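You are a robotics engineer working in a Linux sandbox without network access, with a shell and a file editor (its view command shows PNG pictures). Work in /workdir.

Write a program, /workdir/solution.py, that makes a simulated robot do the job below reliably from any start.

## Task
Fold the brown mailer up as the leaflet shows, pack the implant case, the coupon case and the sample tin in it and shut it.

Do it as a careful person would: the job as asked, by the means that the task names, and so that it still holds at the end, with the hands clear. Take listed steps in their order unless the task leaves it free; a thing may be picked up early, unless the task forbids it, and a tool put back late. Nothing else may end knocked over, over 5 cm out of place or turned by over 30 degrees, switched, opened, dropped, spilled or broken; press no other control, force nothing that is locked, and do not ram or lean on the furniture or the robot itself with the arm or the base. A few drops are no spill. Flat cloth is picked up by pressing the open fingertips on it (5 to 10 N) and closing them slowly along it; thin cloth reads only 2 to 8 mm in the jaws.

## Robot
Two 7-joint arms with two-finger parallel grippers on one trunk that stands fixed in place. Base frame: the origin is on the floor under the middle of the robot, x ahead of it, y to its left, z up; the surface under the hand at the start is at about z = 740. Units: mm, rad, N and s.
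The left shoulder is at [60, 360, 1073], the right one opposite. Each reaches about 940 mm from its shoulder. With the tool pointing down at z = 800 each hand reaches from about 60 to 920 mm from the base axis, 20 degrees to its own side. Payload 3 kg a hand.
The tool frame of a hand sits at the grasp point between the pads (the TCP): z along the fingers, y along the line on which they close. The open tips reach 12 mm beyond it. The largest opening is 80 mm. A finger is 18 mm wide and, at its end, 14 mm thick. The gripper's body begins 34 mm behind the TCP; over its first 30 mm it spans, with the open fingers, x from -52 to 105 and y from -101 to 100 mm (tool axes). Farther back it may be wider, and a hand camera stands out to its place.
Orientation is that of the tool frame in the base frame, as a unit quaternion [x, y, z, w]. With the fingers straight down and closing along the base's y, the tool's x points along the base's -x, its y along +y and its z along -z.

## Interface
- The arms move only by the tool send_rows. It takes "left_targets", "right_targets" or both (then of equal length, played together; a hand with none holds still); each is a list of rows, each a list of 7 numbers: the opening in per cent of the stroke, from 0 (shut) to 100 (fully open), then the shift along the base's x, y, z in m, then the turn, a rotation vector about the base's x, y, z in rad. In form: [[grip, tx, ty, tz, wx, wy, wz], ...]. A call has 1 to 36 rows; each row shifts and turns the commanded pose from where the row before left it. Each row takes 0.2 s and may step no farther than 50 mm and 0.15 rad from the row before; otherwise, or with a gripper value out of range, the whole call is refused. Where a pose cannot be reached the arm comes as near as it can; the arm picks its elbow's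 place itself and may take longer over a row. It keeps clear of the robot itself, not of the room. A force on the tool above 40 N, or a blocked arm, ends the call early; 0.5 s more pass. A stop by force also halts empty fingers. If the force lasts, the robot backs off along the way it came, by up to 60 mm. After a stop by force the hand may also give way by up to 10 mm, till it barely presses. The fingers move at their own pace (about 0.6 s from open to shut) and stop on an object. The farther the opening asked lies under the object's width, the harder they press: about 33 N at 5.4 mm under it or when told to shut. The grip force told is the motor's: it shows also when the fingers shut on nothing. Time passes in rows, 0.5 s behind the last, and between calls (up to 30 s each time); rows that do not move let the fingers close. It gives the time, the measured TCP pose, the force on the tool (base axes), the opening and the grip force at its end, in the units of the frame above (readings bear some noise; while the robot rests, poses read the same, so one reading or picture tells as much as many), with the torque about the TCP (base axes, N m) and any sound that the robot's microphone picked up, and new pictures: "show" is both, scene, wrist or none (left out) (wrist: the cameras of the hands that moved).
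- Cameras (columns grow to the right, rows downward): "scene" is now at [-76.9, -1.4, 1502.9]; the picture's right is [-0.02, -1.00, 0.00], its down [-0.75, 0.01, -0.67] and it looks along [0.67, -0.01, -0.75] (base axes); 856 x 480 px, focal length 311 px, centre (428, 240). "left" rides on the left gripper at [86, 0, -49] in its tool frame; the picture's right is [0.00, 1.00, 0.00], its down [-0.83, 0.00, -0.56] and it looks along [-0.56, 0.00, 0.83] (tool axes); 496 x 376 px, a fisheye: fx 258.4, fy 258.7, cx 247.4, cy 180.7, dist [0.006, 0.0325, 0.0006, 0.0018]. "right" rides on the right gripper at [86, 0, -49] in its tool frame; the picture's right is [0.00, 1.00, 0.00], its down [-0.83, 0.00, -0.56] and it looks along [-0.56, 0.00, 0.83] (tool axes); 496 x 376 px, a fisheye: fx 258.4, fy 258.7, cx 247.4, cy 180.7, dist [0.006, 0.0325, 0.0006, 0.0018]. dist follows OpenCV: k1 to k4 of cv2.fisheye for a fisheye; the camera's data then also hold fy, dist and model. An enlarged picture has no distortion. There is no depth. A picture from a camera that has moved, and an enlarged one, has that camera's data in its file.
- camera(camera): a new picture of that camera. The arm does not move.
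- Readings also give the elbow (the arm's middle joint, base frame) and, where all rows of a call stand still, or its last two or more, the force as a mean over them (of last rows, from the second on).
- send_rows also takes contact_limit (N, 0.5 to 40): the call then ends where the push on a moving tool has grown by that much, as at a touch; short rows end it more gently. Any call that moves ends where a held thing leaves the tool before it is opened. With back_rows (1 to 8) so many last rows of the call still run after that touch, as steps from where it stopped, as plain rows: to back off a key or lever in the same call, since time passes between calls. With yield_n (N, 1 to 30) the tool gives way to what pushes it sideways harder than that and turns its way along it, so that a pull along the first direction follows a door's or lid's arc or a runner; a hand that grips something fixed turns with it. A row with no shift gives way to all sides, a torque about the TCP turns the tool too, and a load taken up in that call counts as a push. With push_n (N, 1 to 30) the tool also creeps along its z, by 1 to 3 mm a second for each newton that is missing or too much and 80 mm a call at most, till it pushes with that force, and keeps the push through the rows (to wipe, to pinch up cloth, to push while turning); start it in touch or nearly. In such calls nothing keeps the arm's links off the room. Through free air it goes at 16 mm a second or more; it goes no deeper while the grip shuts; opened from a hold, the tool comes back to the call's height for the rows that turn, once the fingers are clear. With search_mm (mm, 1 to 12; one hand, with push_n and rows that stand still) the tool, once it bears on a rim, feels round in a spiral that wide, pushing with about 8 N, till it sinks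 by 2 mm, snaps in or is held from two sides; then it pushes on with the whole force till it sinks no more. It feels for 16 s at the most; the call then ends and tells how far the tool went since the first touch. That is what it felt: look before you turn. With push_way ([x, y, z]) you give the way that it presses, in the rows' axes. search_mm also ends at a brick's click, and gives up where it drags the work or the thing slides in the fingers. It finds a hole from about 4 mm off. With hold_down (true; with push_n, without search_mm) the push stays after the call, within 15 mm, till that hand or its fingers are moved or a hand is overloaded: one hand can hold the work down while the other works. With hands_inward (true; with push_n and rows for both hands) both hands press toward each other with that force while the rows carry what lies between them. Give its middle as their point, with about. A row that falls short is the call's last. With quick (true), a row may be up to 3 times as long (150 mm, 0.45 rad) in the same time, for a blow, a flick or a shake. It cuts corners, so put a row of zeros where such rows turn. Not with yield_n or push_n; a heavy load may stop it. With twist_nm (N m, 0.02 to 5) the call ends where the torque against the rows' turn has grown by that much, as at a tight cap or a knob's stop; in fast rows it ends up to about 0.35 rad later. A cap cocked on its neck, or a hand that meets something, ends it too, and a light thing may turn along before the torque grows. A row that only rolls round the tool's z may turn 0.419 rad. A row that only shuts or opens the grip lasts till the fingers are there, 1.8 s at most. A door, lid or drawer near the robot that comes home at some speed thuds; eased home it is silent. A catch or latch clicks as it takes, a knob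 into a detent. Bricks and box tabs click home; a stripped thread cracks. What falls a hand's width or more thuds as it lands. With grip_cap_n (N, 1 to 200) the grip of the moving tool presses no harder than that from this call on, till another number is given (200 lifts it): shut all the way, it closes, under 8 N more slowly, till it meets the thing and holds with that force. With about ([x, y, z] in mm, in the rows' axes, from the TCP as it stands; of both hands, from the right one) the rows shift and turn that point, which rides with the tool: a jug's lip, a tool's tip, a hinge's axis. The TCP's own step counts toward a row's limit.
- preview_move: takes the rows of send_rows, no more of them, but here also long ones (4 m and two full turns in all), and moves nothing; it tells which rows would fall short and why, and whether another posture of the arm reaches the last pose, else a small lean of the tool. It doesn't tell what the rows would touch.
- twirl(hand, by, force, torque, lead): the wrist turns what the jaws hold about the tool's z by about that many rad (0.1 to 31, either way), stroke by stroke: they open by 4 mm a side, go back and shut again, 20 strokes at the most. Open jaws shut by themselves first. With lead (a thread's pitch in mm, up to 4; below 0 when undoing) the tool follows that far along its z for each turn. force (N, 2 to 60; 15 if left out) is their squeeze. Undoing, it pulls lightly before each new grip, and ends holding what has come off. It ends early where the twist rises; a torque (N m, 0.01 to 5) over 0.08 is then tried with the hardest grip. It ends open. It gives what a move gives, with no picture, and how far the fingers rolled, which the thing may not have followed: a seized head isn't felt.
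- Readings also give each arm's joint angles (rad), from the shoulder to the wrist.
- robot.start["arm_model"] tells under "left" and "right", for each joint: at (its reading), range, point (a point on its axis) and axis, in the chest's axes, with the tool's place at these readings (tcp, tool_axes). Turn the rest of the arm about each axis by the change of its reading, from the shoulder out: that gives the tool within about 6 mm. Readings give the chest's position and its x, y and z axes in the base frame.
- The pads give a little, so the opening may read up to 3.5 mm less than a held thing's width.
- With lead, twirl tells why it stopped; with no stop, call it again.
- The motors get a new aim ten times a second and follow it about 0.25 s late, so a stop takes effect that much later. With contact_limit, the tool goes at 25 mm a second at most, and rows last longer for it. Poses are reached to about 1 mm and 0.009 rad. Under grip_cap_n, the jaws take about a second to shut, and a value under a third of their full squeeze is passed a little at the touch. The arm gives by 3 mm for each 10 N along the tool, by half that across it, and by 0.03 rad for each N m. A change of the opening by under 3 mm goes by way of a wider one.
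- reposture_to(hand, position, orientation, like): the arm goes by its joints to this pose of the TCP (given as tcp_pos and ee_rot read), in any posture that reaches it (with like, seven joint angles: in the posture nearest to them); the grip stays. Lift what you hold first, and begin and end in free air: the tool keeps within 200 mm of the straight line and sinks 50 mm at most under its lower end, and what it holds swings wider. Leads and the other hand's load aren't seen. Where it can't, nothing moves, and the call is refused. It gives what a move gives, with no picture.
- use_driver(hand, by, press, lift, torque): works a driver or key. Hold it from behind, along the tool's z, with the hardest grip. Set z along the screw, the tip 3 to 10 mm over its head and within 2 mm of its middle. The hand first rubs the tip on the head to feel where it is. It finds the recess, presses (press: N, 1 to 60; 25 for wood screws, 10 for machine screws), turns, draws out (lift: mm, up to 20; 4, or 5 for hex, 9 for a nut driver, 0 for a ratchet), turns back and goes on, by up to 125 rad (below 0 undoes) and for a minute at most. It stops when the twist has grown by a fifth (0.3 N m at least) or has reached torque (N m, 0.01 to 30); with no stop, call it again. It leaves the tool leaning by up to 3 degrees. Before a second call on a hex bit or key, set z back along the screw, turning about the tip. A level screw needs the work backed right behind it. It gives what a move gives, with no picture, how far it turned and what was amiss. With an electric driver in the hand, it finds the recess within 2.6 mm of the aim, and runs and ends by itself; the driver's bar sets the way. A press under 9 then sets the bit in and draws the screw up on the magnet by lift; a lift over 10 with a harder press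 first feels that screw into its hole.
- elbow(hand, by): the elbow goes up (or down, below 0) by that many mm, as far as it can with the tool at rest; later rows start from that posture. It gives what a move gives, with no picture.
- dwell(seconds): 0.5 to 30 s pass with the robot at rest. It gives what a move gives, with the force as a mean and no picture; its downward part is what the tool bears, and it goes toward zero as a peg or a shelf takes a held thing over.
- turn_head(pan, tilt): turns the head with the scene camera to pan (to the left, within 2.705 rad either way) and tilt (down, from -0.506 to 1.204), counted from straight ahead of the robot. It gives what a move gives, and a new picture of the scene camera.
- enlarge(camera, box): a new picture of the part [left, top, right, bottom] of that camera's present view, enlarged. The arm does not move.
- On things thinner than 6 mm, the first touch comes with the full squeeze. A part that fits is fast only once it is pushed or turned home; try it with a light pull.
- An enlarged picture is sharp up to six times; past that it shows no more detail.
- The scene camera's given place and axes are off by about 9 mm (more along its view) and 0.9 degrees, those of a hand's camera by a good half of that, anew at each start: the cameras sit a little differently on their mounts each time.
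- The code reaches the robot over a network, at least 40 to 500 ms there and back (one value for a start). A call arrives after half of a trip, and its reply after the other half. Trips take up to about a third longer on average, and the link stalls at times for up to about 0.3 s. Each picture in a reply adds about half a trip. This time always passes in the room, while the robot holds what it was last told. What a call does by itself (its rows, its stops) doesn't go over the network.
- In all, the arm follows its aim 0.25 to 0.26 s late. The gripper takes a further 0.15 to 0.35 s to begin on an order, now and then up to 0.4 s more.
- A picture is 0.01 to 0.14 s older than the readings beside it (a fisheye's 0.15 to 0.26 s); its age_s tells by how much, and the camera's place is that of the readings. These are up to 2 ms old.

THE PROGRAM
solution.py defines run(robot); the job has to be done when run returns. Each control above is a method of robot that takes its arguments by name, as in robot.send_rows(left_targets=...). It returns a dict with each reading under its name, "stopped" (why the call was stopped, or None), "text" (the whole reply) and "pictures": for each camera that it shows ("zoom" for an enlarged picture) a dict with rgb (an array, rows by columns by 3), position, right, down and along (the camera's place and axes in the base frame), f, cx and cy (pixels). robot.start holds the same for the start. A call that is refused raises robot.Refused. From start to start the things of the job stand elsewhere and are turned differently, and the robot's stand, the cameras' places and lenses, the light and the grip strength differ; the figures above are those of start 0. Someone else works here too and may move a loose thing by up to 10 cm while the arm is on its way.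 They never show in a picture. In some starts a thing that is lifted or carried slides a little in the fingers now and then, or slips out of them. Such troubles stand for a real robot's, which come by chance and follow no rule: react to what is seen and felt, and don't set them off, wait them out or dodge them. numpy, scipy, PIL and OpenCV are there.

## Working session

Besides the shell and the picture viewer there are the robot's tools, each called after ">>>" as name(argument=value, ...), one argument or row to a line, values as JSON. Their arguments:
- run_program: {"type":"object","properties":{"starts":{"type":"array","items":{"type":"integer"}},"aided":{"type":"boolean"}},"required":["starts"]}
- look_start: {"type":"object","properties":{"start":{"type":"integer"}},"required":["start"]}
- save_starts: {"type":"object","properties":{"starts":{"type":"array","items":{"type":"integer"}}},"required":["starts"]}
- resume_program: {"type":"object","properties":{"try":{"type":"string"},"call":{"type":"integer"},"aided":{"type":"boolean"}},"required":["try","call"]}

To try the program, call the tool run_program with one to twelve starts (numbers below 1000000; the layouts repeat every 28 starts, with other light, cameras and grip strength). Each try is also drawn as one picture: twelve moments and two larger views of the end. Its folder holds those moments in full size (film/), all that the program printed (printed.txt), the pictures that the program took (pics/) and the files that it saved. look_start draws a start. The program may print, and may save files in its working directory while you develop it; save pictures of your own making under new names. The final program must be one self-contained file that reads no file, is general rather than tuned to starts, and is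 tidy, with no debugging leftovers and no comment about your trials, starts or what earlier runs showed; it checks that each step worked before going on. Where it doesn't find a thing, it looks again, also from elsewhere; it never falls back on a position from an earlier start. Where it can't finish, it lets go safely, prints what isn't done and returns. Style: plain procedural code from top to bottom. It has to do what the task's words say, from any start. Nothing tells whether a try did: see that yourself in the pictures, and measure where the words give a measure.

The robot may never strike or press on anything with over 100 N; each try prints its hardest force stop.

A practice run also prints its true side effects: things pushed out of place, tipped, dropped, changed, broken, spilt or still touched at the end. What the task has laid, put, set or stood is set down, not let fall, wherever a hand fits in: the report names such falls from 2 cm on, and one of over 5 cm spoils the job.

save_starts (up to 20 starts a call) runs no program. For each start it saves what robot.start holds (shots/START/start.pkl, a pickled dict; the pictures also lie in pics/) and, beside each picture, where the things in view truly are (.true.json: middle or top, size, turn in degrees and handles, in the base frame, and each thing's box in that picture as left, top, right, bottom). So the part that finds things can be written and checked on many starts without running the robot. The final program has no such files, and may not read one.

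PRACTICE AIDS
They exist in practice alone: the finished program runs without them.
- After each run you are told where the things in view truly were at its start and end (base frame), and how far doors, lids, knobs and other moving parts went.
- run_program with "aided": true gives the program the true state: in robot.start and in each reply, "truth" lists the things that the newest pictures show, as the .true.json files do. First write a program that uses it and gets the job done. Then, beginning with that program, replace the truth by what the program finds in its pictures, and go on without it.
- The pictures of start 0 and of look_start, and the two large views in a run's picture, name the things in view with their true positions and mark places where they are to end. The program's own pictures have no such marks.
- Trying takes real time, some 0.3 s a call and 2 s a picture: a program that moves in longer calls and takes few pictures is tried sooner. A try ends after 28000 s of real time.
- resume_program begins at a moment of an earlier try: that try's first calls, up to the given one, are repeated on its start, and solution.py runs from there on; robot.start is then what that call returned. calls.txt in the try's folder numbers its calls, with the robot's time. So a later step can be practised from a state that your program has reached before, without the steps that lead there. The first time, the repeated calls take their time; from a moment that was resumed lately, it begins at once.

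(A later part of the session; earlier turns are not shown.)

```bash
cd /workdir; ls; wc -l src/*; cat mk; cat src/a_base.py
```

```text
dev
ed.py
last.sh
lg
mk
mk.py
mk.sh
mont.py
pics
rect.py
runs
shots
show.py
sm
solution.py
src
start0
vp.py
  465 src/a_base.py
  282 src/b_vision.py
  288 src/c_items.py
  569 src/d_steps.py
   62 src/e_run.py
   85 src/hook.py
   19 src/t1.py
 1770 total
#!/bin/sh
cd /workdir; A="$*" python3 - < mk.py
"""Fold the brown mailer, pack the two cases and the tin in it, and shut it.

Lengths are in mm and angles in degrees. The box frame stands on the table under the middle of
the mailer's base: u to the right, v toward the lid, z up. A fold angle is 0 where the card is flat.
A pose of a hand is (position, rotation, opening in mm or None, longest step per row).
"""
import re

import cv2
import numpy as np
from scipy.optimize import least_squares
from scipy.spatial.transform import Rotation as Rot

TABLE = 740.0           # height of the table top
TIP = 12.3              # from the TCP to the fingertips
TRAVEL = 240.0          # height over the table at which a hand changes its posture
LOWEST = 28.0           # height of the fingertips when the gripper's body is just over the mailer's walls
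SIDE = {'left': -1, 'right': 1}
OTHER = {'left': 'right', 'right': 'left'}
DOWN = Rot.from_quat([0, 1, 0, 0])
ITEMS = {'implant case': (82, 54, 18), 'coupon case': (66, 44, 17), 'sample tin': (52, 52, 18)}

S = {}                  # the robot, its last readings and what has been measured of the room
BOX = {}                # the mailer: x, y, yaw and the fold angle of each panel


class Trouble(Exception):
    """A step did not come out as it should."""


def require(condition, complaint):
    if not condition:
        raise Trouble(complaint)


def vec(*values):
    return np.array(values, float)


def cos(angle):
    return np.cos(np.radians(angle))


def sin(angle):
    return np.sin(np.radians(angle))


def spin(axis, angle):
    return Rot.from_euler(axis, angle, degrees=True)


def rodrigues(axis, radians):
    x, y, z = axis
    cross = np.array([[0, -z, y], [z, 0, -x], [-y, x, 0]])
    return np.eye(3) + np.sin(radians) * cross + (1 - np.cos(radians)) * cross @ cross


# ---------------------------------------------------------------- the mailer's shape

def rectangle(u0, u1, v0, v1):
    return [(u0, v0), (u1, v0), (u1, v1), (u0, v1)]


def cut_panels():
    """Each panel of the flat blank: its parent, a point and the axis of its crease, its outline."""
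    tuck = [(76.7, 220), (76.7, 262), (74, 272), (67, 279.3), (57, 282)]
    ear = [(90, 54), (137.4, 54), (137.4, 103), (113, 117), (90, 118)]
    wing = [(82, 122), (100, 125), (116, 133), (131, 146), (142.3, 163), (142.3, 192), (82, 212.5)]
    inner = [(169.3, -48.3), (236, -45.5), (236, 45.5), (169.3, 48.3)]
    panels = {'base': (None, None, None, rectangle(-93.5, 93.5, -51.5, 51.5)),
              'front': ('base', (0, -51.5), (-1, 0), rectangle(-90, 90, -120.5, -51.5)),
              'back': ('base', (0, 51.5), (1, 0), rectangle(-90, 90, 51.5, 120.5)),
              'lid': ('back', (0, 120.5), (1, 0), rectangle(-82, 82, 120.5, 220)),
              'tuck': ('lid', (0, 220), (1, 0), tuck + [(-u, v) for u, v in tuck[::-1]])}
    for side, s in SIDE.items():
        for name, parent, crease, outline in (
                ('front ear', 'front', 90, [(u, -v) for u, v in ear]),
                ('back ear', 'back', 90, ear),
                ('wing', 'lid', 82, wing),
                ('wall', 'base', 93.5, rectangle(93.5, 162.5, -52.5, 52.5)),
                ('strip', side + ' wall', 162.5, rectangle(162.5, 169.3, -50, 50)),
                ('inner wall', side + ' strip', 169.3, inner)):
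            panels[f'{side} {name}'] = parent, (s * crease, 0), (0, -s), [(s * u, v) for u, v in outline]
    return panels


PANELS = cut_panels()
FOLDS = list(PANELS)[1:]


def frames(angles):
    """For each panel, the rotation and shift that take it from the flat blank to its folded place."""
    out = {'base': (np.eye(3), np.zeros(3))}
    for name in FOLDS:
        parent, point, axis, _ = PANELS[name]
        fold, point = rodrigues((*axis, 0), np.radians(angles.get(name, 0))), vec(*point, 1.5)
        rotation, shift = out[parent]
        out[name] = rotation @ fold, shift + rotation @ (point - fold @ point)
    return out


def on_panel(name, u, v, angles, depth=1.5):
    """Where a point of the flat blank lies in the box frame; depth 0 is the card's outer face."""
    rotation, shift = frames(angles)[name]
    return rotation @ vec(u, v, depth) + shift


def heading():
    return spin('z', BOX['yaw'])


def world(u, v, z):
    return vec(BOX['x'], BOX['y'], TABLE) + heading().apply([u, v, z])


def in_box(point):
    return heading().inv().apply(point - world(0, 0, 0))


# ---------------------------------------------------------------- the arms' postures

def read_arm_models(start):
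    chest, origin = np.array(start['chest axes']).T, vec(*start['chest position'])
    S['arm'] = {}
    for hand in SIDE:
        model = start['arm_model'][hand]
        axes = np.array(model['axis']) @ chest.T
        S['arm'][hand] = {'at': vec(*model['at']), 'range': np.array(model['range']),
                          'points': np.array(model['point']) @ chest.T + origin,
                          'axes': axes / np.linalg.norm(axes, axis=1)[:, None],
                          'tcp': chest @ model['tcp'] + origin,
                          'tool': chest @ np.array(model['tool_axes']).T}


def forward(hand, joints):
    """The joints' points and axes and the tool's place and axes at these joint angles."""
    arm = S['arm'][hand]
    rotation, shift, points, axes = np.eye(3), np.zeros(3), [], []
    for point, axis, change in zip(arm['points'], arm['axes'], joints - arm['at']):
        points.append(rotation @ point + shift)
        axes.append(rotation @ axis)
        turn = rodrigues(axis, change)
        rotation, shift = rotation @ turn, shift + rotation @ (point - turn @ point)
    return np.array(points), np.array(axes), rotation @ arm['tcp'] + shift, rotation @ arm['tool']


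def inverse(hand, position, rotation, joints, swivel=None):
    """Joint angles for a pose, or None: with the elbow swung outward by swivel, else the nearest ones."""
    low, high = S['arm'][hand]['range'].T
    for _ in range(40):
        points, axes, tcp, tool_axes = forward(hand, joints)
        error = np.r_[(position - tcp) / 300, Rot.from_matrix(rotation.as_matrix() @ tool_axes.T).as_rotvec()]
        jacobian = np.vstack([np.cross(axes, tcp - points).T / 300, axes.T])
        if swivel is not None:
            line = (points[4] - points[0]) / np.linalg.norm(points[4] - points[0])
            level = np.cross([0, 0, 1], line) / np.hypot(*line[:2])
            elbow = points[3] - points[0]
            out, up = -SIDE[hand] * level, np.cross(line, level)
            a, b = elbow @ out, elbow @ up
            swing = np.cross(axes[:3], elbow) @ (b * out - a * up) / (a * a + b * b)
            error = np.r_[error, np.radians(swivel) - np.arctan2(a, b)]
            jacobian = np.vstack([jacobian, np.r_[swing, 0, 0, 0, 0]])
        if np.abs(error).max() < 2e-3:
            return joints
        change = jacobian.T @ np.linalg.solve(jacobian @ jacobian.T + 1e-3 * np.eye(len(error)), error)
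        joints = np.clip(joints + change / max(1, 4 * np.abs(change).max()), low, high)
    return None


def arm_links(hand, joints):
    """The arm from the shoulder to the gripper as rods (end, end, radius); the third is the wrist's side plate."""
    points, axes, tcp, tool_axes = forward(hand, joints)
    back, inward, halfway = -tool_axes[:, 2], SIDE[hand] * axes[5], (points[3] + points[4]) / 2
    return [(points[1], points[3], 65), (points[3], points[4], 58), (halfway + 35 * inward, points[4] + 80 * inward, 52),
            (points[4], tcp + 207 * back, 56), (tcp + 250 * back, tcp + 135 * back, 50)]


def room_between(hand, joints):
    """How far an arm in this posture stays from the other arm."""
    mine, others = (np.array([[*point, radius] for a, b, radius in links for point in np.linspace(a, b, 8)])
                    for links in (arm_links(hand, joints), arm_links(OTHER[hand], vec(*reading(OTHER[hand], 'joint angles')))))
    return (np.linalg.norm(mine[:, None, :3] - others[:, :3], axis=2) - mine[:, 3:] - others[:, 3]).min()


def strain(hand, joints):
    """How near a posture is to the joints' ends, to a straight wrist and to the other arm."""
    if joints is None:
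        return 2
    low, high = S['arm'][hand]['range'].T
    cramp = np.maximum(0, 0.6 - np.minimum(joints - low, high - joints))
    return 4 * cramp @ cramp + 2 * max(0, 0.3 - joints[5]) + max(0, 60 - room_between(hand, joints)) / 40


def postures(hand, position, rotation, later):
    """Postures that reach a pose; first those with the least strain there and in the poses that come later."""
    found = []
    for swivel in range(-20, 60, 10):
        for tilt, roll in ((0.3, -2.4), (0.3, -0.8), (0.3, 0.8), (-0.4, -2), (-0.4, 0.4)):
            q = inverse(hand, position, rotation, vec(0.2, tilt, 0.7 * tilt, 2.0, 0, 1.0, roll), swivel)
            if q is None or any(np.abs(q - known).max() < 0.1 for _, known in found):
                continue
            chain = [q]
            for p in later:
                chain.append(None if chain[-1] is None else inverse(hand, *p[:2], chain[-1]))
            cost = ((swivel - 25) / 60) ** 2 + 0.05 * (q[0] ** 2 + q[2] ** 2 + q[4] ** 2)
            found.append((cost + max(strain(hand, joints) for joints in chain), q))
    return [q for _, q in sorted(found, key=lambda entry: entry[0])]


# ---------------------------------------------------------------- moving the hands

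def call(control, **arguments):
    reply = getattr(S['robot'], control)(**arguments)
    if 'left_tcp_pos' in reply:
        S['reply'] = reply
    return reply


def reading(hand, name):
    return S['reply'][f'{hand}_{name}']


def measured(hand):
    return vec(*reading(hand, 'tcp_pos')), Rot.from_quat(reading(hand, 'ee_rot'))


def force(hand):
    return heading().inv().apply(reading(hand, 'contact_force'))


def width(hand):
    return reading(hand, 'grip_width')


def tip_height(hand):
    position, rotation = measured(hand)
    return position[2] + rotation.apply([0, 0, TIP])[2] - TABLE


def take_aim_from_readings(hand):
    """The commanded pose is the measured one less what the arm gives under its load."""
    position, rotation = measured(hand)
    load, axis = vec(*reading(hand, 'contact_force')), rotation.apply([0, 0, 1])
    if np.linalg.norm(load) >= 2:
        position = position - 0.15 * (load + axis * (load @ axis))
    S['aim'][hand] = position, rotation


def pose(position, rotation, opening=None):
    return position, rotation, opening, 45


def here(hand, opening=None):
    return pose(*S['aim'][hand], opening)


def paced(step, *poses):
    return [(*p[:3], step) for p in poses]


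def opened(p, opening):
    return p[0], p[1], opening, p[3]


def shifted(p, u=0, v=0, z=0):
    return (p[0] + heading().apply([u, v, z]), *p[1:])


def drawn_back(p, distance):
    return (p[0] - p[1].apply([0, 0, distance]), *p[1:])


def swung(p, point, axis, angle):
    """The pose turned about an axis through a point, both in the box frame."""
    turn, centre = Rot.from_rotvec(np.radians(angle) * heading().apply(axis)), world(*point)
    return (centre + turn.apply(p[0] - centre), turn * p[1], *p[2:])


def tool(camera=-90, lean_u=0, lean_v=0):
    """Fingers down, the hand camera toward an azimuth of the box frame, the wrist leaning along u and v."""
    return heading() * spin('x', -lean_v) * spin('y', lean_u) * spin('z', camera - 180) * DOWN


def side_tool(hand, lean_out=0, lean_v=0):
    """Fingers down and closing along v, the camera on the hand's own side."""
    return tool(0 if hand == 'right' else 180, SIDE[hand] * lean_out, lean_v)


def tips_at(point, rotation, opening=None):
    """The pose that puts the middle between the fingertips at a point of the box frame."""
    return pose(world(*point) - rotation.apply([0, 0, TIP]), rotation, opening)


def pad_at(point, rotation, toward, depth, opening=80):
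    """The pose in which the finger on the side `toward` touches a point, depth from its tip."""
    side = np.sign(rotation.apply([0, 1, 0]) @ heading().apply([*toward, 0]))
    return pose(world(*point) - rotation.apply([0, side * opening / 2, TIP - depth]), rotation, opening)


def clearance(p):
    """How high over the table the gripper's body stays in a pose."""
    corners = [(x, y, -34) for x in (-25, 25) for y in (-101, 101)] + [(105, -21, -35), (105, 21, -35)]
    return (p[0] + p[1].apply(corners))[:, 2].min() - TABLE


def cut_into_rows(hand, poses):
    rows, (position, rotation) = [], S['aim'][hand]
    for goal, goal_rotation, opening, step in poses:
        turn = (goal_rotation * rotation.inv()).as_rotvec()
        count = max(1, int(np.ceil(max(np.linalg.norm(goal - position) / step, np.linalg.norm(turn) / 0.14))))
        for share in np.arange(1, count + 1) / count:
            rows.append((position + (goal - position) * share, Rot.from_rotvec(turn * share) * rotation, opening))
        position, rotation = goal, goal_rotation
    return rows


def play(paths, **options):
    """Take one hand or both through their poses. Returns the last reply."""
    paths = {hand: cut_into_rows(hand, poses) for hand, poses in paths.items()}
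    total, done = max(map(len, paths.values())), 0
    while done < total:
        count, targets = min(36, total - done), {}
        for hand, path in paths.items():
            rows = targets[hand + '_targets'] = []
            for index in range(done, done + count):
                position, rotation, opening = path[min(index, len(path) - 1)]
                if opening is not None:
                    S['opening'][hand] = float(np.clip(opening, 0, 80))
                last, last_rotation = S['aim'][hand]
                rows.append([S['opening'][hand] / 0.8, *((position - last) / 1000).tolist(),
                             *(rotation * last_rotation.inv()).as_rotvec().tolist()])
                S['aim'][hand] = position, rotation
        reply = call('send_rows', **targets, **options)
        for hand in paths:
            astray = np.linalg.norm(measured(hand)[0] - S['aim'][hand][0]) > 12
            if reply['stopped'] or 'push_n' in options or 'out of reach' in reply['text'] or astray:
                take_aim_from_readings(hand)
        if reply['stopped'] and 'left the tool' in reply['text'] and not S['carrying']:
            row = re.search(r'stopped in row (\d+)', reply['text'])
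            done += int(row.group(1)) if row else count
            continue
        if reply['stopped'] and 'contact_limit' in options:
            break
        if reply['stopped']:
            S['holds'] = {hand: hold and 'slack' for hand, hold in S['holds'].items()}
        require(not reply['stopped'], f"a move was stopped: {reply['stopped']}")
        short = re.findall(r'row (\d+): [^;]*; short by ([\d.]+) mm and ([\d.]+) rad', reply['text'])
        if 'out of reach' in reply['text']:
            require(short and all(float(mm) < 7 and float(rad) < 0.06 for _, mm, rad in short), 'a pose was out of reach')
            count = min(int(row) for row, _, _ in short)
        done += count
    return reply


def move(hand, poses, **options):
    return play({hand: poses}, **options)


def grip(hand, opening, rows=4):
    return move(hand, [here(hand, opening)] * rows)


def lifted(hand, height):
    """The path straight up to a height of the TCP over the table."""
    return paced(30, shifted(here(hand), z=max(0, TABLE + height - S['aim'][hand][0][2])))


def try_move(hand, poses):
    try:
        move(hand, poses)
    except Trouble:
        return False
    return True


def rise(hand):
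    """Go up to the height for travelling. A cramped arm raises its elbow, and then slants ahead and to its own side."""
    for slant in (0, 0, 50, 70):
        (x, y, z), rotation = S['aim'][hand]
        if z > TABLE + TRAVEL - 15:
            return
        if not try_move(hand, paced(30, pose(vec(x + slant, y - SIDE[hand] * slant, TABLE + TRAVEL), rotation))):
            raise_elbow(hand, 100)


def raise_elbow(hand, by):
    try:
        call('elbow', hand=hand, by=by)
    except S['robot'].Refused:
        pass
    take_aim_from_readings(hand)


def travel(hand, goal, aside=0, later=()):
    """Rise, go to a place over a pose in a posture that also suits the later poses, and return the path down.

    The place lies by aside toward the hand's own side, and farther if the other arm is in the way.
    """
    if S['holds'][hand]:
        let_go(hand)
    rise(hand)
    x, y, z = goal[0]
    for offset in (aside, aside + 70):
        position, rotation = vec(x, y - SIDE[hand] * offset, max(z, TABLE + TRAVEL)), goal[1]
        for like in [{'like': q.tolist()} for q in postures(hand, position, rotation, [goal, *later])[:3]] + [{}]:
            try:
                call('reposture_to', hand=hand, position=position.tolist(), orientation=rotation.as_quat().tolist(), **like)
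            except S['robot'].Refused:
                continue
            if np.linalg.norm(measured(hand)[0] - position) < 8:
                S['aim'][hand] = position, rotation
                return [here(hand, goal[2])] * 2 + paced(35, goal)
            take_aim_from_readings(hand)
    raise Trouble(f'the {hand} hand found no way to its place')


def push_down(hand, newtons, **options):
    for _ in range(4):
        move(hand, [here(hand)] * 5, push_n=newtons, push_way=[0, 0, -1], **options)
        if force(hand)[2] > 0.6 * newtons:
            return
    raise Trouble(f'the {hand} hand found nothing to press on')


def hold_down(hand, newtons, touching=False):
    if not touching:
        push_down(hand, 3)
    push_down(hand, newtons, hold_down=True)


def ease(hand, newtons=1):
    move(hand, [here(hand)] * 4, push_n=newtons, push_way=[0, 0, -1])


def let_go(hand):
    """End a press or a pinch without dragging what the fingers touch."""
    S['holds'][hand] = None
    if force(hand)[2] > 4:
        ease(hand)
    if width(hand) > 1.5 and reading(hand, 'finger_force') > 5:
        grip(hand, width(hand) + 25)
    if tip_height(hand) < 110:
        try_move(hand, [shifted(here(hand), z=z) for z in (1.5, 4.5, 12.5)])


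def rest(hand):
    """Put a hand where it hides nothing on the table."""
    place = vec(430, -SIDE[hand] * 400, TABLE + TRAVEL + 20)
    if np.linalg.norm(measured(hand)[0] - place) > 8:
        let_go(hand)
        travel(hand, pose(place, DOWN))


def rest_both(keep=()):
    """Take the free hand away first and then the one that holds, unless its hold is one to keep."""
    first, second = sorted(SIDE, key=lambda name: S['holds'][name] is not None)
    try:
        rest(first)
    except Trouble:
        rest(second)
        rest(first)
    if S['holds'][second] not in keep:
        rest(second)
```

```bash
cd /workdir; cat src/d_steps.py
```

```text
# ---------------------------------------------------------------- the flat blank

def measure_room():
    rest_both()
    S['scene'] = take('scene', call('turn_head', pan=0, tilt=0.9))
    find_blank(S['scene'])
    pictures = calibrate()
    S['edge'] = find_edge([pictures[0], pictures[2]])
    survey()
    for name in ITEMS:
        if name not in S['items']:
            locate(name)


def box_place():
    return vec(BOX['x'], BOX['y'], BOX['yaw'])


def edge_place():
    """Where the blank lies with its front wall partly over the table's edge."""
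    return vec(S['edge'] + 75, np.interp(S['edge'], (280, 400), (-10, 50)), -90)


def work_place():
    """Where both hands reach the mailer well."""
    return vec(max(490, S['edge'] + 90), 0, -90)


def ground_needed(*places):
    """The ground that the card and the fingers beside it cover on the way through these places."""
    flat = card_points({'x': 0, 'y': 0, 'yaw': 0})[::3]
    flat = np.vstack([flat, block((-170, 170), (-95, 95), (0,)), block((-270, 270), (-10, 10), (0,)),
                      block((-200, 200), range(-100, 181, 40), (0,))])
    return np.vstack([spin('z', yaw).apply(flat) + (x, y, 0) for start, end in zip(places, places[1:])
                      for x, y, yaw in np.linspace(start, end, 12)])


def corner_finger(hand, place, way, gap, height):
    """The shut fingers in the corner between an ear and a side wall of a blank at this place."""
    s, turn = SIDE[hand], spin('z', place[2])
    point = vec(*place[:2], TABLE + TIP + height) + turn.apply([s * (146.4 + gap), -s * way * (66.5 + gap), 0])
    return pose(point, turn * spin('z', -90 - 90 * s) * DOWN, 0)


def push_blank(goal):
    """Push the blank along the table with a fingertip in two opposite corners, until one rides up on it."""
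    place, way = box_place(), 1 if BOX['yaw'] > goal[2] else -1
    heights = dict.fromkeys(SIDE, 1.6)

    def skim(places, gap):
        play({hand: paced(4, *(corner_finger(hand, p, way, gap, heights[hand]) for p in places)) for hand in SIDE})
        for hand in SIDE:
            heights[hand] += 0.5 * (1.1 - tip_height(hand))
        return not any(force(hand)[2] > 2.5 and tip_height(hand) > 2.2 for hand in SIDE)

    play({hand: travel(hand, corner_finger(hand, place, way, 8, 9)) for hand in SIDE})
    gripping = all(skim([place], gap) for gap in (8, 8, 8, 2, 2))
    for _ in range(4):
        error = goal - box_place()
        if not gripping or np.all(np.abs(error) < (4, 12, 2.5)):
            break
        count = int(max(np.linalg.norm(error[:2]) / 4, abs(error[2]) / 1.5)) + 1
        for steps in np.array_split(np.full((count, 3), error / count), (count + 11) // 12):
            gripping = skim(place + steps.cumsum(0), 2)
            place = place + steps.sum(0)
            BOX.update(zip(('x', 'y', 'yaw'), box_place() + steps.sum(0)))
            if not gripping:
                break
        else:
            look()
    play({hand: [corner_finger(hand, place, way, gap, z) for gap, z in ((2, 4), (3, 8), (4, 14))] for hand in SIDE})


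def slide_to_edge():
    for _ in range(5):
        rest_both()
        look()
        if np.all(np.abs(edge_place() - box_place()) < (7, 25, 4)):
            return
        make_room(ground_needed(box_place(), edge_place(), work_place()))
        push_blank(edge_place())
    raise Trouble("the blank is not at the table's edge")


def start_back_wall():
    """Tip the blank over the table's edge, get a finger under its far end and bend the back crease."""
    if BOX['back'] + BOX['lid'] > 12:
        return
    slide_to_edge()
    u, brink = -25, in_box(vec(S['edge'], BOX['y'], TABLE))[1]
    lever = brink + 111

    def presser(lean, tilt, above=0):
        point = (u, brink - lever * cos(tilt), 3 + above - lever * sin(tilt))
        return opened(pad_at(point, tool(0, 0, -lean), (0, -1), 0, 108), 80)

    def lifter(point, lean, depth):
        return pad_at(point, tool(180, 0, lean), (0, 1), depth)

    play({'left': travel('left', lifter((u, 290, 12), 12, 0)), 'right': travel('right', presser(16, 0, 7))})
    move('right', [presser(16, tilt) for tilt in (-4, 0, 3, 6, 9, 12, 14)])
    move('left', paced(2.5, lifter((u, 273, 12), 12, 0)))
    move('right', [presser(*step) for step in ((12, 13), (8, 10), (5, 7), (2, 3), (0, 0), (-1.5, -3))])
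    hold_down('right', 20, touching=True)
    S['holds']['right'] = 'front edge'
    radius, first = np.hypot(225.7, 30.1), np.degrees(np.arctan2(30.1, 225.7))

    def rim(angle, extra=0):
        reach = radius - min(4, (angle - first) / 4) + extra
        return vec(u, 51.5 + reach * cos(angle), 1.5 + reach * sin(angle))

    move('left', [lifter(rim(angle), 12, 20) for angle in np.arange(first + 2, 30, 2.5)]
         + [lifter(rim(angle), 12 * (65 - angle) / 35, 20) for angle in range(30, 66, 5)])
    move('left', paced(15, lifter(rim(45) + (0, 8, 0), 0, 20), lifter(rim(30) + (0, 12, 10), 0, 0),
                       lifter(rim(30) + (0, 12, 80), 0, 0)))
    rest('left')
    look({'back': 16, 'lid': 4})
    require(BOX['back'] + BOX['lid'] > 12, 'the back wall has not begun to rise')


# ---------------------------------------------------------------- the front and back walls

def pin_flap(hand, u, newtons, lean):
    """Hold the mailer down by the side flap that lies flat under this hand."""
    if S['holds'][hand] != ('flap', u):
        spot = tips_at((SIDE[hand] * u, 0, 8), side_tool(hand, lean), 60)
        move(hand, travel(hand, shifted(spot, z=22)) + paced(10, spot))
        hold_down(hand, newtons)
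        S['holds'][hand] = ('flap', u)
        rest(OTHER[hand])
        look()


def fold_front_wall():
    """Raise the front wall by its overhanging edge and press it far enough over to make it stand."""
    pin_flap('right', 154, 25, 22)

    def pad(angle, radius, depth, off=0):
        point = vec(48, -51.5 - radius * cos(angle) - off * sin(angle), 1.5 + radius * sin(angle) - off * cos(angle))
        return pad_at(point, tool(180, np.interp(angle, (6, 48), (-6, -14)), -22), (0, -1), depth)

    move('left', travel('left', shifted(pad(0, 83, 22), z=30), 110) + paced(8, pad(0, 81, 22), pad(0, 71, 22)))
    move('left', [pad(angle, 71 - min(3, angle / 12), 22) for angle in range(3, 43, 3)])
    move('left', [pad(angle, 69, 20) for angle in range(48, 111, 6)] + [pad(angle, 54, 0, 1.5) for angle in range(114, 145, 6)])
    for angle in range(148, 171, 2):
        move('left', [pad(angle, 54, 0, 1.5)] * 2)
        pressed = np.linalg.norm(force('left')) > 18.5
        if pressed:
            break
    clear = shifted(pad(85, 54, 0, 1.5), z=22)
    move('left', [pad(back, 54, 0, 1.5) for back in range(angle - 10, 80, -10)] + paced(25, clear, shifted(clear, u=-110, z=30)))
    rest('left')
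    look({'front': 86})
    require(pressed and BOX['front'] > 70, 'the front wall does not stand')


def raise_back_wall():
    """Swing the back wall and the lid up by the tuck flap's edge, until a hand can get astride the lid."""
    def pad(angle, radius):
        point = (15, 51.5 + radius * cos(angle), 1.5 + radius * sin(angle))
        return pad_at(point, tool(180, -5, 12 * min(1, (90 - angle) / 40)), (0, 1), np.interp(angle, (50, 100), (24, 34)))

    pin_flap('right', 154, 25, 22)
    for top in (102, 116, 126):
        _, v, z = on_panel('tuck', 0, 282, BOX) - (0, 51.5, 1.5)
        first, radius = np.degrees(np.arctan2(z, v)), np.hypot(v, z)
        move('left', travel('left', pad(first, radius + 14), 40))
        move('left', [pad(first, radius + 8), pad(first, radius + 3)]
             + [pad(angle, radius + 0.5 - min(3, (angle - first) / 5)) for angle in np.arange(first + 3, top + 1, 4)])
        move('left', [pad(angle, 229) for angle in range(top - 6, 44, -7)] + [pad(44, 245)])
        rest('left')
        look({'back': BOX['back'] + 15, 'lid': BOX['lid'] + 3})
        if clearance(lid_corner(BOX['back'], BOX['lid'])) > 14:
            return
    raise Trouble('the back wall has not risen')


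def astride(angles, point, azimuth, flip, opening=None):
    """A hand in the lid's plane, its fingertips at a point of the flat blank, its wrist toward an azimuth."""
    rotation, shift = frames(angles)['lid']
    along, closing = -vec(cos(azimuth), sin(azimuth), 0), vec(0, 0, flip)
    axes = Rot.from_matrix(rotation @ np.c_[np.cross(closing, along), closing, along])
    return tips_at(rotation @ point + shift, heading() * axes, opening)


def lid_corner(back, lid):
    return astride({'back': back, 'lid': lid}, vec(-75.6, 197.1, 1.5), 140, -1)


def pinch_lid():
    corner = lid_corner(BOX['back'], BOX['lid'])
    move('left', travel('left', opened(drawn_back(corner, 110), 80)) + paced(20, corner))
    grip('left', 0, 5)
    require(1.5 < width('left') < 5, 'the lid is not in the fingers')


def release_lid():
    grip('left', 48)
    move('left', paced(20, drawn_back(here('left'), 100)))


def fold_back_wall():
    """Fold the back wall well over, with the lid bent away from it so that its weight is off the wall."""
    pin_flap('right', 154, 25, 22)
    pinch_lid()
    stops = np.array([(BOX['back'], BOX['lid']), (58, -26), (75, -48), (110, -80),
                      (135, -100), (144, -106), (87, -60)])
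    for start, end in zip(stops, stops[1:]):
        count = int(np.abs(end - start).max() / 3.5) + 3
        move('left', [lid_corner(*angles) for angles in np.linspace(start, end, count)[1:]])
    release_lid()
    rest('left')
    look({'back': 60, 'lid': -50})
    require(BOX['back'] > 50 and BOX['lid'] < -38, 'the back wall does not stand')


def over_front(hand, u, outer, inner, height=38, opening=None):
    """The jaws across the front wall, with the pads at these two values of v."""
    return tips_at((SIDE[hand] * u, (outer + inner) / 2, height), side_tool(hand), inner - outer if opening is None else opening)


def pinch_front(hand, u=62):
    """Hold the mailer by its front wall. On the way down the palm rights a mailer that has tipped backward."""
    if S['holds'][hand] != ('front', u):
        high, middle, low = (over_front(hand, u, -80, -8, height) for height in (110, 55, LOWEST))
        move(hand, travel(hand, high) + paced(20, middle) + paced(7, low))
        move(hand, [over_front(hand, u, -53, -50, LOWEST, opening) for opening in (32, 32, 16, 0, 0, 0, 0)])
        require(1.5 < width(hand) < 5, 'the front wall is not in the fingers')
        S['holds'][hand] = ('front', u)


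def slide_to(goal):
    pinch_front('left', 35)
    rest('right')
    BOX.update(zip(('x', 'y', 'yaw'), goal))
    move('left', paced(8, over_front('left', 35, -53, -50, LOWEST, 0)))
    rest('left')
    look()
    require(np.all(np.abs(goal - box_place()) < (15, 15, 5)), 'the mailer is not at its place')


def slide_to_work_place():
    make_room(ground_needed(box_place(), work_place()))
    slide_to(work_place())


# ---------------------------------------------------------------- the ears

def ear_fingers(hand, end, u, v, stop, height):
    """The outer finger at (u, v) sweeps an ear, while the inner one at v = stop props its wall."""
    s, angle = SIDE[hand], np.degrees(np.arcsin((v - stop) / 94))
    return tips_at((s * (u - 47 * cos(angle)), end * (v + stop) / 2, height), tool(-90 + s * end * angle), 80)


EAR_SWEEP = [(131, 80, 48, 36), (128, 60, 48, 38), (124, 38, 48, 38), (110, 22, 48, 38), (92, 20, 46, 38), (78, 28, 44, 38)]
EAR_RETREAT = [(84, 24, 38, 40), (104, 16, 34, 44), (124, 20, 30, 50)]


def sweep_ear(hand, end, stops):
    path = [ear_fingers(hand, end, *stop) for stop in stops]
    retreat = [ear_fingers(hand, end, *stop) for stop in EAR_RETREAT]
    move(hand, travel(hand, shifted(path[0], z=80)) + paced(20, path[0]))
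    move(hand, paced(6, *path[1:]))
    move(hand, paced(10, *retreat) + paced(20, shifted(retreat[-1], z=76)))


def fold_back_ear(hand):
    pin_flap(OTHER[hand], 195, 20, 6)
    sweep_ear(hand, 1, [(162, 101, 39, 50), (162, 101, 66, 34), (134, 101, 66, 34), *EAR_SWEEP, (69, 38, 44, 38)])
    rest(hand)
    look({f'{hand} back ear': 71, 'back': 56})
    require(BOX[f'{hand} back ear'] > 50, f'the {hand} back ear is not folded in')


def fold_front_ear(hand):
    """Sweep the ear in, then pinch it flat against the front wall so that it stays square."""
    pin_flap(OTHER[hand], 195, 20, 6)
    sweep_ear(hand, -1, [(131, 97, 30, 36), (131, 92, 42, 36), *EAR_SWEEP])
    move(hand, paced(20, over_front(hand, 122, -82, -28, 130), over_front(hand, 122, -82, -28)))
    move(hand, paced(6, over_front(hand, 62, -82, -28)))
    move(hand, [over_front(hand, 62, -55 - 27 * k, -48 + 20 * k) for k in (0.8, 0.6, 0.4, 0.2, 0.1)]
         + [over_front(hand, 62, -53, -46, opening=0)] * 4)
    caught = 4.2 < width(hand) < 12
    move(hand, [over_front(hand, 62, -53.5, v) for v in (-44, -44, -40, -32, -24, -16, -8, 0, 8, 8)]
         + paced(20, over_front(hand, 62, -62, 8), over_front(hand, 62, -62, 8, 130)))
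    rest(hand)
    look({f'{hand} front ear': 97})
    require(caught, f'the {hand} front ear is not folded in')


# ---------------------------------------------------------------- the side walls

def start_side_wall(hand):
    """Tilt the mailer by its front wall, get a finger under the side flap's end and swing the flap up."""
    s, holder = SIDE[hand], OTHER[hand]
    rest(hand)
    if S['holds'][holder] != ('front', 62):
        rest(holder)
        look()
    make_room([world(s * u, 0, 0) for u in range(200, 271, 10)])
    pinch_front(holder)
    held = here(holder)

    def tilted(angle):
        return swung(held, (-s * 93.5, 0, 0), (0, -s, 0), angle)

    def pad(angle, radius, opening=80):
        point = (s * (93.5 + radius * cos(angle)), 0, 1.5 + radius * sin(angle))
        return pad_at(point, tool(-90, s * 15 * min(1, (90 - angle) / 40)), (s, 0), 22, opening)

    move(hand, travel(hand, shifted(pad(16, 165), z=110)))
    move(holder, [tilted(angle) for angle in (2, 4, 6, 8, 10)])
    move(hand, paced(20, pad(16, 165)))
    move(hand, paced(4, pad(18, 152), pad(20, 146)))
    play({hand: [pad(angle, 145) for angle in np.linspace(22, 40, 8)], holder: [tilted(angle) for angle in np.linspace(9, 0, 8)]})
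    move(hand, [pad(angle, 143, opening) for angle, opening in np.linspace((44, 76), (85, 30), 10)])
    move(hand, [pad(angle, 143, 30) for angle in np.linspace(80, 36, 7)])
    rest(hand)
    look({f'{hand} wall': 35})
    require(BOX[f'{hand} wall'] > 25, f'the {hand} wall has not begun to rise')


def across_side(hand, inner, height, span, v, lean):
    """The jaws across a side wall, the inner pad at u = inner."""
    return tips_at((SIDE[hand] * (inner + span / 2), v, height), tool(-90, 0, lean), span)


def stand_side_wall(hand, v, lean):
    """Push the side flap upright with the inner finger's back."""
    def at(angle):
        return across_side(hand, 109.5 + 145 * cos(angle), 145 * sin(angle) - 16.5, 46, v, lean)

    first = BOX[f'{hand} wall'] - 8
    later = [at(92), across_side(hand, 50, 70, 46, v, lean)]
    move(hand, travel(hand, shifted(at(first), z=75), later=later) + paced(20, at(first)))
    move(hand, [at(angle) for angle in np.linspace(first, 92, 17)])


def roll_side_wall(hand, v, lean):
    """Bend the flap over the ears and stroke its end down inside the mailer."""
    def over(angle, radius):
        return across_side(hand, 104 - radius * sin(angle) + 5 * cos(angle), 70 + radius * cos(angle) + 4 * sin(angle), 46, v, lean)

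    def down(angle, radius):
        inner = 86.7 - radius * cos(angle) - 1.5 * sin(angle)
        return across_side(hand, inner, 70.5 - radius * sin(angle) + 1.5 * cos(angle), 95.5 - inner, v, lean)

    move(hand, [over(angle, 55) for angle in range(5, 46, 7)] + [over(angle, 52) for angle in range(50, 91, 8)])
    move(hand, [down(angle, 36) for angle in range(0, 41, 8)] + [down(angle, 44) for angle in range(46, 65, 6)])
    ease(OTHER[hand], 2)


def latch_side_wall(hand, v, lean):
    """Squeeze the two layers together on the rise, then drag the inner one down till its tab clicks home."""
    def jaws(height, span, opening=None):
        return opened(across_side(hand, 95.2 - span, height, span, v, lean), opening or span)

    clicked = False
    for extra in (0, 2, 4):
        move(hand, [jaws(z + extra, span) for z, span in ((30, 29), (30, 26), (31, 23), (32, 20), (33.5, 17), (35, 14), (36.5, 11))]
             + [jaws(z + extra, 9, 7) for z in (38, 39, 40, 40, 40)])
        for z in (34, 30, 26, 22, 19) if width(hand) < 10.5 else ():
            clicked = 'click' in move(hand, [jaws(z + extra, 9, 7)] * 3)['text']
            if clicked or force(hand)[2] > 24:
                break
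        move(hand, [jaws(32 + extra, 9, 7)] * 2 + [jaws(32 + extra, 29)] * 3)
        if clicked:
            break
    move(hand, lifted(hand, 110))
    return clicked


def latched(hand):
    return {f'{hand} wall': 90, f'{hand} strip': 81, f'{hand} inner wall': 99, f'{hand} front ear': 90, f'{hand} back ear': 90}


def back_ear_grip(back):
    point = on_panel('right back ear', 121, 101.5, {'back': back, 'right back ear': 90})
    return pose(world(*point), tool(-90, 0, 96 - back))


def lock_left_wall():
    """The right hand holds the back wall up by its ear while the left hand rolls the left wall over."""
    pinch_front('left')
    ear = back_ear_grip(BOX['back'])
    move('right', travel('right', opened(shifted(ear, u=6, z=75), 48)) + paced(15, shifted(ear, u=6)))
    move('right', paced(3, opened(ear, 16)) + [opened(ear, 0)] * 4)
    require(1.5 < width('right') < 5, 'the back ear is not in the fingers')
    move('right', [back_ear_grip(back) for back in np.linspace(BOX['back'], 68, 12)])
    S['holds']['right'] = 'back ear'
    rest('left')
    hold_down('right', 8, touching=True)
    look({'back': 66, 'right back ear': 89})
    stand_side_wall('left', -28, -10)
    held = here('right')
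    move('right', [swung(held, (0, 51.5, 1.5), (1, 0, 0), angle) for angle in np.linspace(2, 23, 8)])
    hold_down('right', 12, touching=True)
    roll_side_wall('left', -28, -10)
    clicked = latch_side_wall('left', -31, -6)
    rest_both()
    look({**latched('left'), 'back': 88, 'right back ear': 80})
    require(clicked and BOX['left wall'] > 80, 'the left wall is not locked')


def press_top(hand, newtons, u, lean):
    spot = tips_at((SIDE[hand] * u, 0, 80), side_tool(hand, lean), 48)
    move(hand, travel(hand, shifted(spot, z=20)) + paced(10, spot))
    hold_down(hand, newtons)
    S['holds'][hand] = 'top'


def lock_right_wall():
    press_top('left', 10, 84, 28)
    stand_side_wall('right', 0, 0)
    roll_side_wall('right', 0, 0)
    clicked = latch_side_wall('right', 0, 0)
    rest_both()
    look(latched('right'))
    require(clicked and BOX['right wall'] > 80, 'the right wall is not locked')


def seat_side_wall(hand):
    """Press the wall's top flat, which drives the tab fully into its slot."""
    press_top(hand, 20, 80, 0)
    height = tip_height(hand)
    rest(hand)
    look({f'{hand} strip': 94, f'{hand} inner wall': 85})
    require(68 < height < 74, f'the {hand} wall is not seated')


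# ---------------------------------------------------------------- packing and shutting

def is_inside(place):
    return place is not None and np.all(np.abs(in_box(vec(*place[:2], 0))[:2]) < (70, 35))


def shows_inside(hand, name):
    """Look down into the mailer for a thing, on its floor or on the other things."""
    picture = hand_view(hand, travel(hand, tips_at((0, 45, 150), tool(-90))))
    rest(hand)
    return any(is_inside(find_item(picture, name, world(0, 0, 0)[:2], 130, floor)) for floor in (3, 21, 38))


def put_in(name, u):
    """Put a thing into the mailer at u, as low as the hand's body allows. The mailer makes way for the hand."""
    if 'mailer' in hemmed_in_by(name):
        slide_to(box_place() + (0, SIDE[hand_for(name)] * 70, 0))
    hand, rotation = pick(name, ground_needed(box_place(), box_place())), tool(-90)
    carry_low(name, world(SIDE[hand] * 270, 4, 0), BOX['yaw'] + 90)
    carry(name, paced(25, tips_at((SIDE[hand] * 215, 4, 100), rotation), tips_at((u, 4, 100), rotation)))
    carry(name, paced(15, tips_at((u, 4, 52), rotation)))
    set_down(hand, tips_at((u, 4, LOWEST - 0.5), rotation), 10)
    require(shows_inside(hand, name), f'the {name} is not in the mailer')


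def pack(name, u):
    rest_both()
    look()
    on_table = name in survey() and not is_inside(S['items'][name])
    if on_table or not shows_inside('left', name):
        put_in(name, u)
    S['packed'].append(name)


LID_TILT = 28           # the lid's tilt from upright at which its wings have entered the mailer
WING_GAP = 12
TUCK = (104, 112)


def lid_at(elevation):
    return {'back': 87, 'lid': elevation - 87}


def beside_wing(hand, u, ahead, span=56, opening=None):
    """The jaws astride the upright lid from the side, the front pad this far ahead of the lid's middle."""
    s = SIDE[hand]
    return astride(lid_at(90), vec(s * u, 180.5, 1.5 + ahead - span / 2), 90 - s * 75, -s, span if opening is None else opening)


def with_lid(p, angle=LID_TILT):
    """A pose that has gone along with the upright lid as it tilts forward."""
    return swung(p, on_panel('lid', 0, 120.5, lid_at(90)), (1, 0, 0), angle)


def stroke_wing(hand):
    """Stroke a wing forward and in, until it is a little past square."""
    later = [beside_wing(hand, 70, 26), with_lid(beside_wing(hand, 70, 26))]
    move(hand, travel(hand, beside_wing(hand, 175, -34), later=later) + paced(20, beside_wing(hand, 120, -34)))
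    move(hand, [beside_wing(hand, 82 + 40 * cos(angle), 40 * sin(angle) - 14) for angle in range(-20, 91, 8)]
         + [beside_wing(hand, 78, 26)] * 2)


def clamp_wing(hand):
    """Press the wing toward the lid, far enough to make it stand; its spring holds the lid between the pads."""
    span = max(WING_GAP, 6)
    move(hand, [beside_wing(hand, u, 26) for u in (73, 68, 63, 58)]
         + [beside_wing(hand, 58, 1.5 + gap / 2, gap) for gap in (48, 36, 24, 16)]
         + [beside_wing(hand, 58, span - 1.5, span, WING_GAP)] * 4)


def leave_wing(hand, u):
    """Draw the hand off sideways from the tilted lid."""
    move(hand, [with_lid(beside_wing(hand, u + out, 27)) for out in (0, 0, 6, 14, 28, 50, 80, 110)])


def round_tuck(elevation, fold, lean, depth):
    """One fingertip on the bent tuck flap, depth from its crease, and the other pad behind the lid."""
    angles = {**lid_at(elevation), 'tuck': fold}
    front, crease = on_panel('tuck', -5, 220 + depth, angles, 0), on_panel('lid', -5, 220, angles, 0)
    closing = vec(0, cos(lean), sin(lean))
    span = np.linalg.solve(np.c_[closing[1:], (cos(elevation), sin(elevation))], (crease - front)[1:])[0] + 1
    return tips_at(front + closing * span / 2, tool(180, 0, -lean), span)


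def bend_tuck():
    crease = on_panel('lid', -5, 220, lid_at(90))

    def behind(fold):
        point = crease + 44 * vec(0, cos(90 + fold), sin(90 + fold))
        return with_lid(tips_at(point + (0, 22 + 14 * np.clip((95 - fold) / 15, 0, 1), 0), tool(180), 44))

    move('left', travel('left', drawn_back(behind(-25), 45), later=[behind(90), on_lid(180, -4)]) + paced(20, behind(-25)))
    move('left', [behind(fold) for fold in range(-15, 100, 8)]
         + [round_tuck(90 + LID_TILT, fold, LID_TILT, 44) for fold in np.linspace(104, TUCK[0], 4)])


def on_lid(elevation, lean):
    return opened(pad_at(on_panel('lid', -5, 186, lid_at(elevation), 0), tool(180, 0, -lean), (0, 1), 0, 46), 48)


def press_lid():
    """Press the lid home, give its crease time to set, and measure its slope from the side."""
    move('left', [on_lid(180, -4), on_lid(182, -4)])
    call('dwell', seconds=6)
    rest('left')
    look({'lid': 91, 'tuck': 89, 'left wing': 90, 'right wing': 93})
    picture = hand_view('left', travel('left', tips_at((-230, 0, 120), side_tool('left', 20), 80)))
    rest('left')
    box, share, _ = fit_card(picture, {**BOX, **lid_at(178)}, {'x': 3, 'y': 3, 'yaw': 1.5, 'lid': 10})
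    return box['back'] + box['lid'] if share > 0.5 else 0


def shut_lid():
    """Stand the lid up, fold its wings and its tuck flap, and guide all three into the mailer.

    The left wing and the tuck flap are bent no more than they need, since their spring keeps the lid down.
    """
    rest_both()
    look()
    pinch_lid()
    move('left', [lid_corner(*angles) for angles in np.linspace((BOX['back'], BOX['lid']), (87, 3), 16)])
    S['holds']['left'] = 'lid'
    stroke_wing('right')
    clamp_wing('right')
    S['holds'].update(left=None, right='lid')
    release_lid()
    stroke_wing('left')
    play({hand: [with_lid(here(hand), angle) for angle in np.linspace(3, LID_TILT, 10)] for hand in SIDE})
    leave_wing('left', 78)
    bend_tuck()
    move('right', [opened(here('right'), 56)] * 2)
    leave_wing('right', 58)
    rest('right')
    move('left', [round_tuck(e, np.interp(e, (120, 140), TUCK), np.interp(e, (118, 150), (LID_TILT, 20)), 44 - 0.8 * max(0, e - 138))
                  for e in range(120, 151, 3)])
    move('left', [on_lid(elevation, min(19, 173 - elevation)) for elevation in range(153, 178, 3)])
    require(press_lid() > 170, 'the lid is not shut')
```

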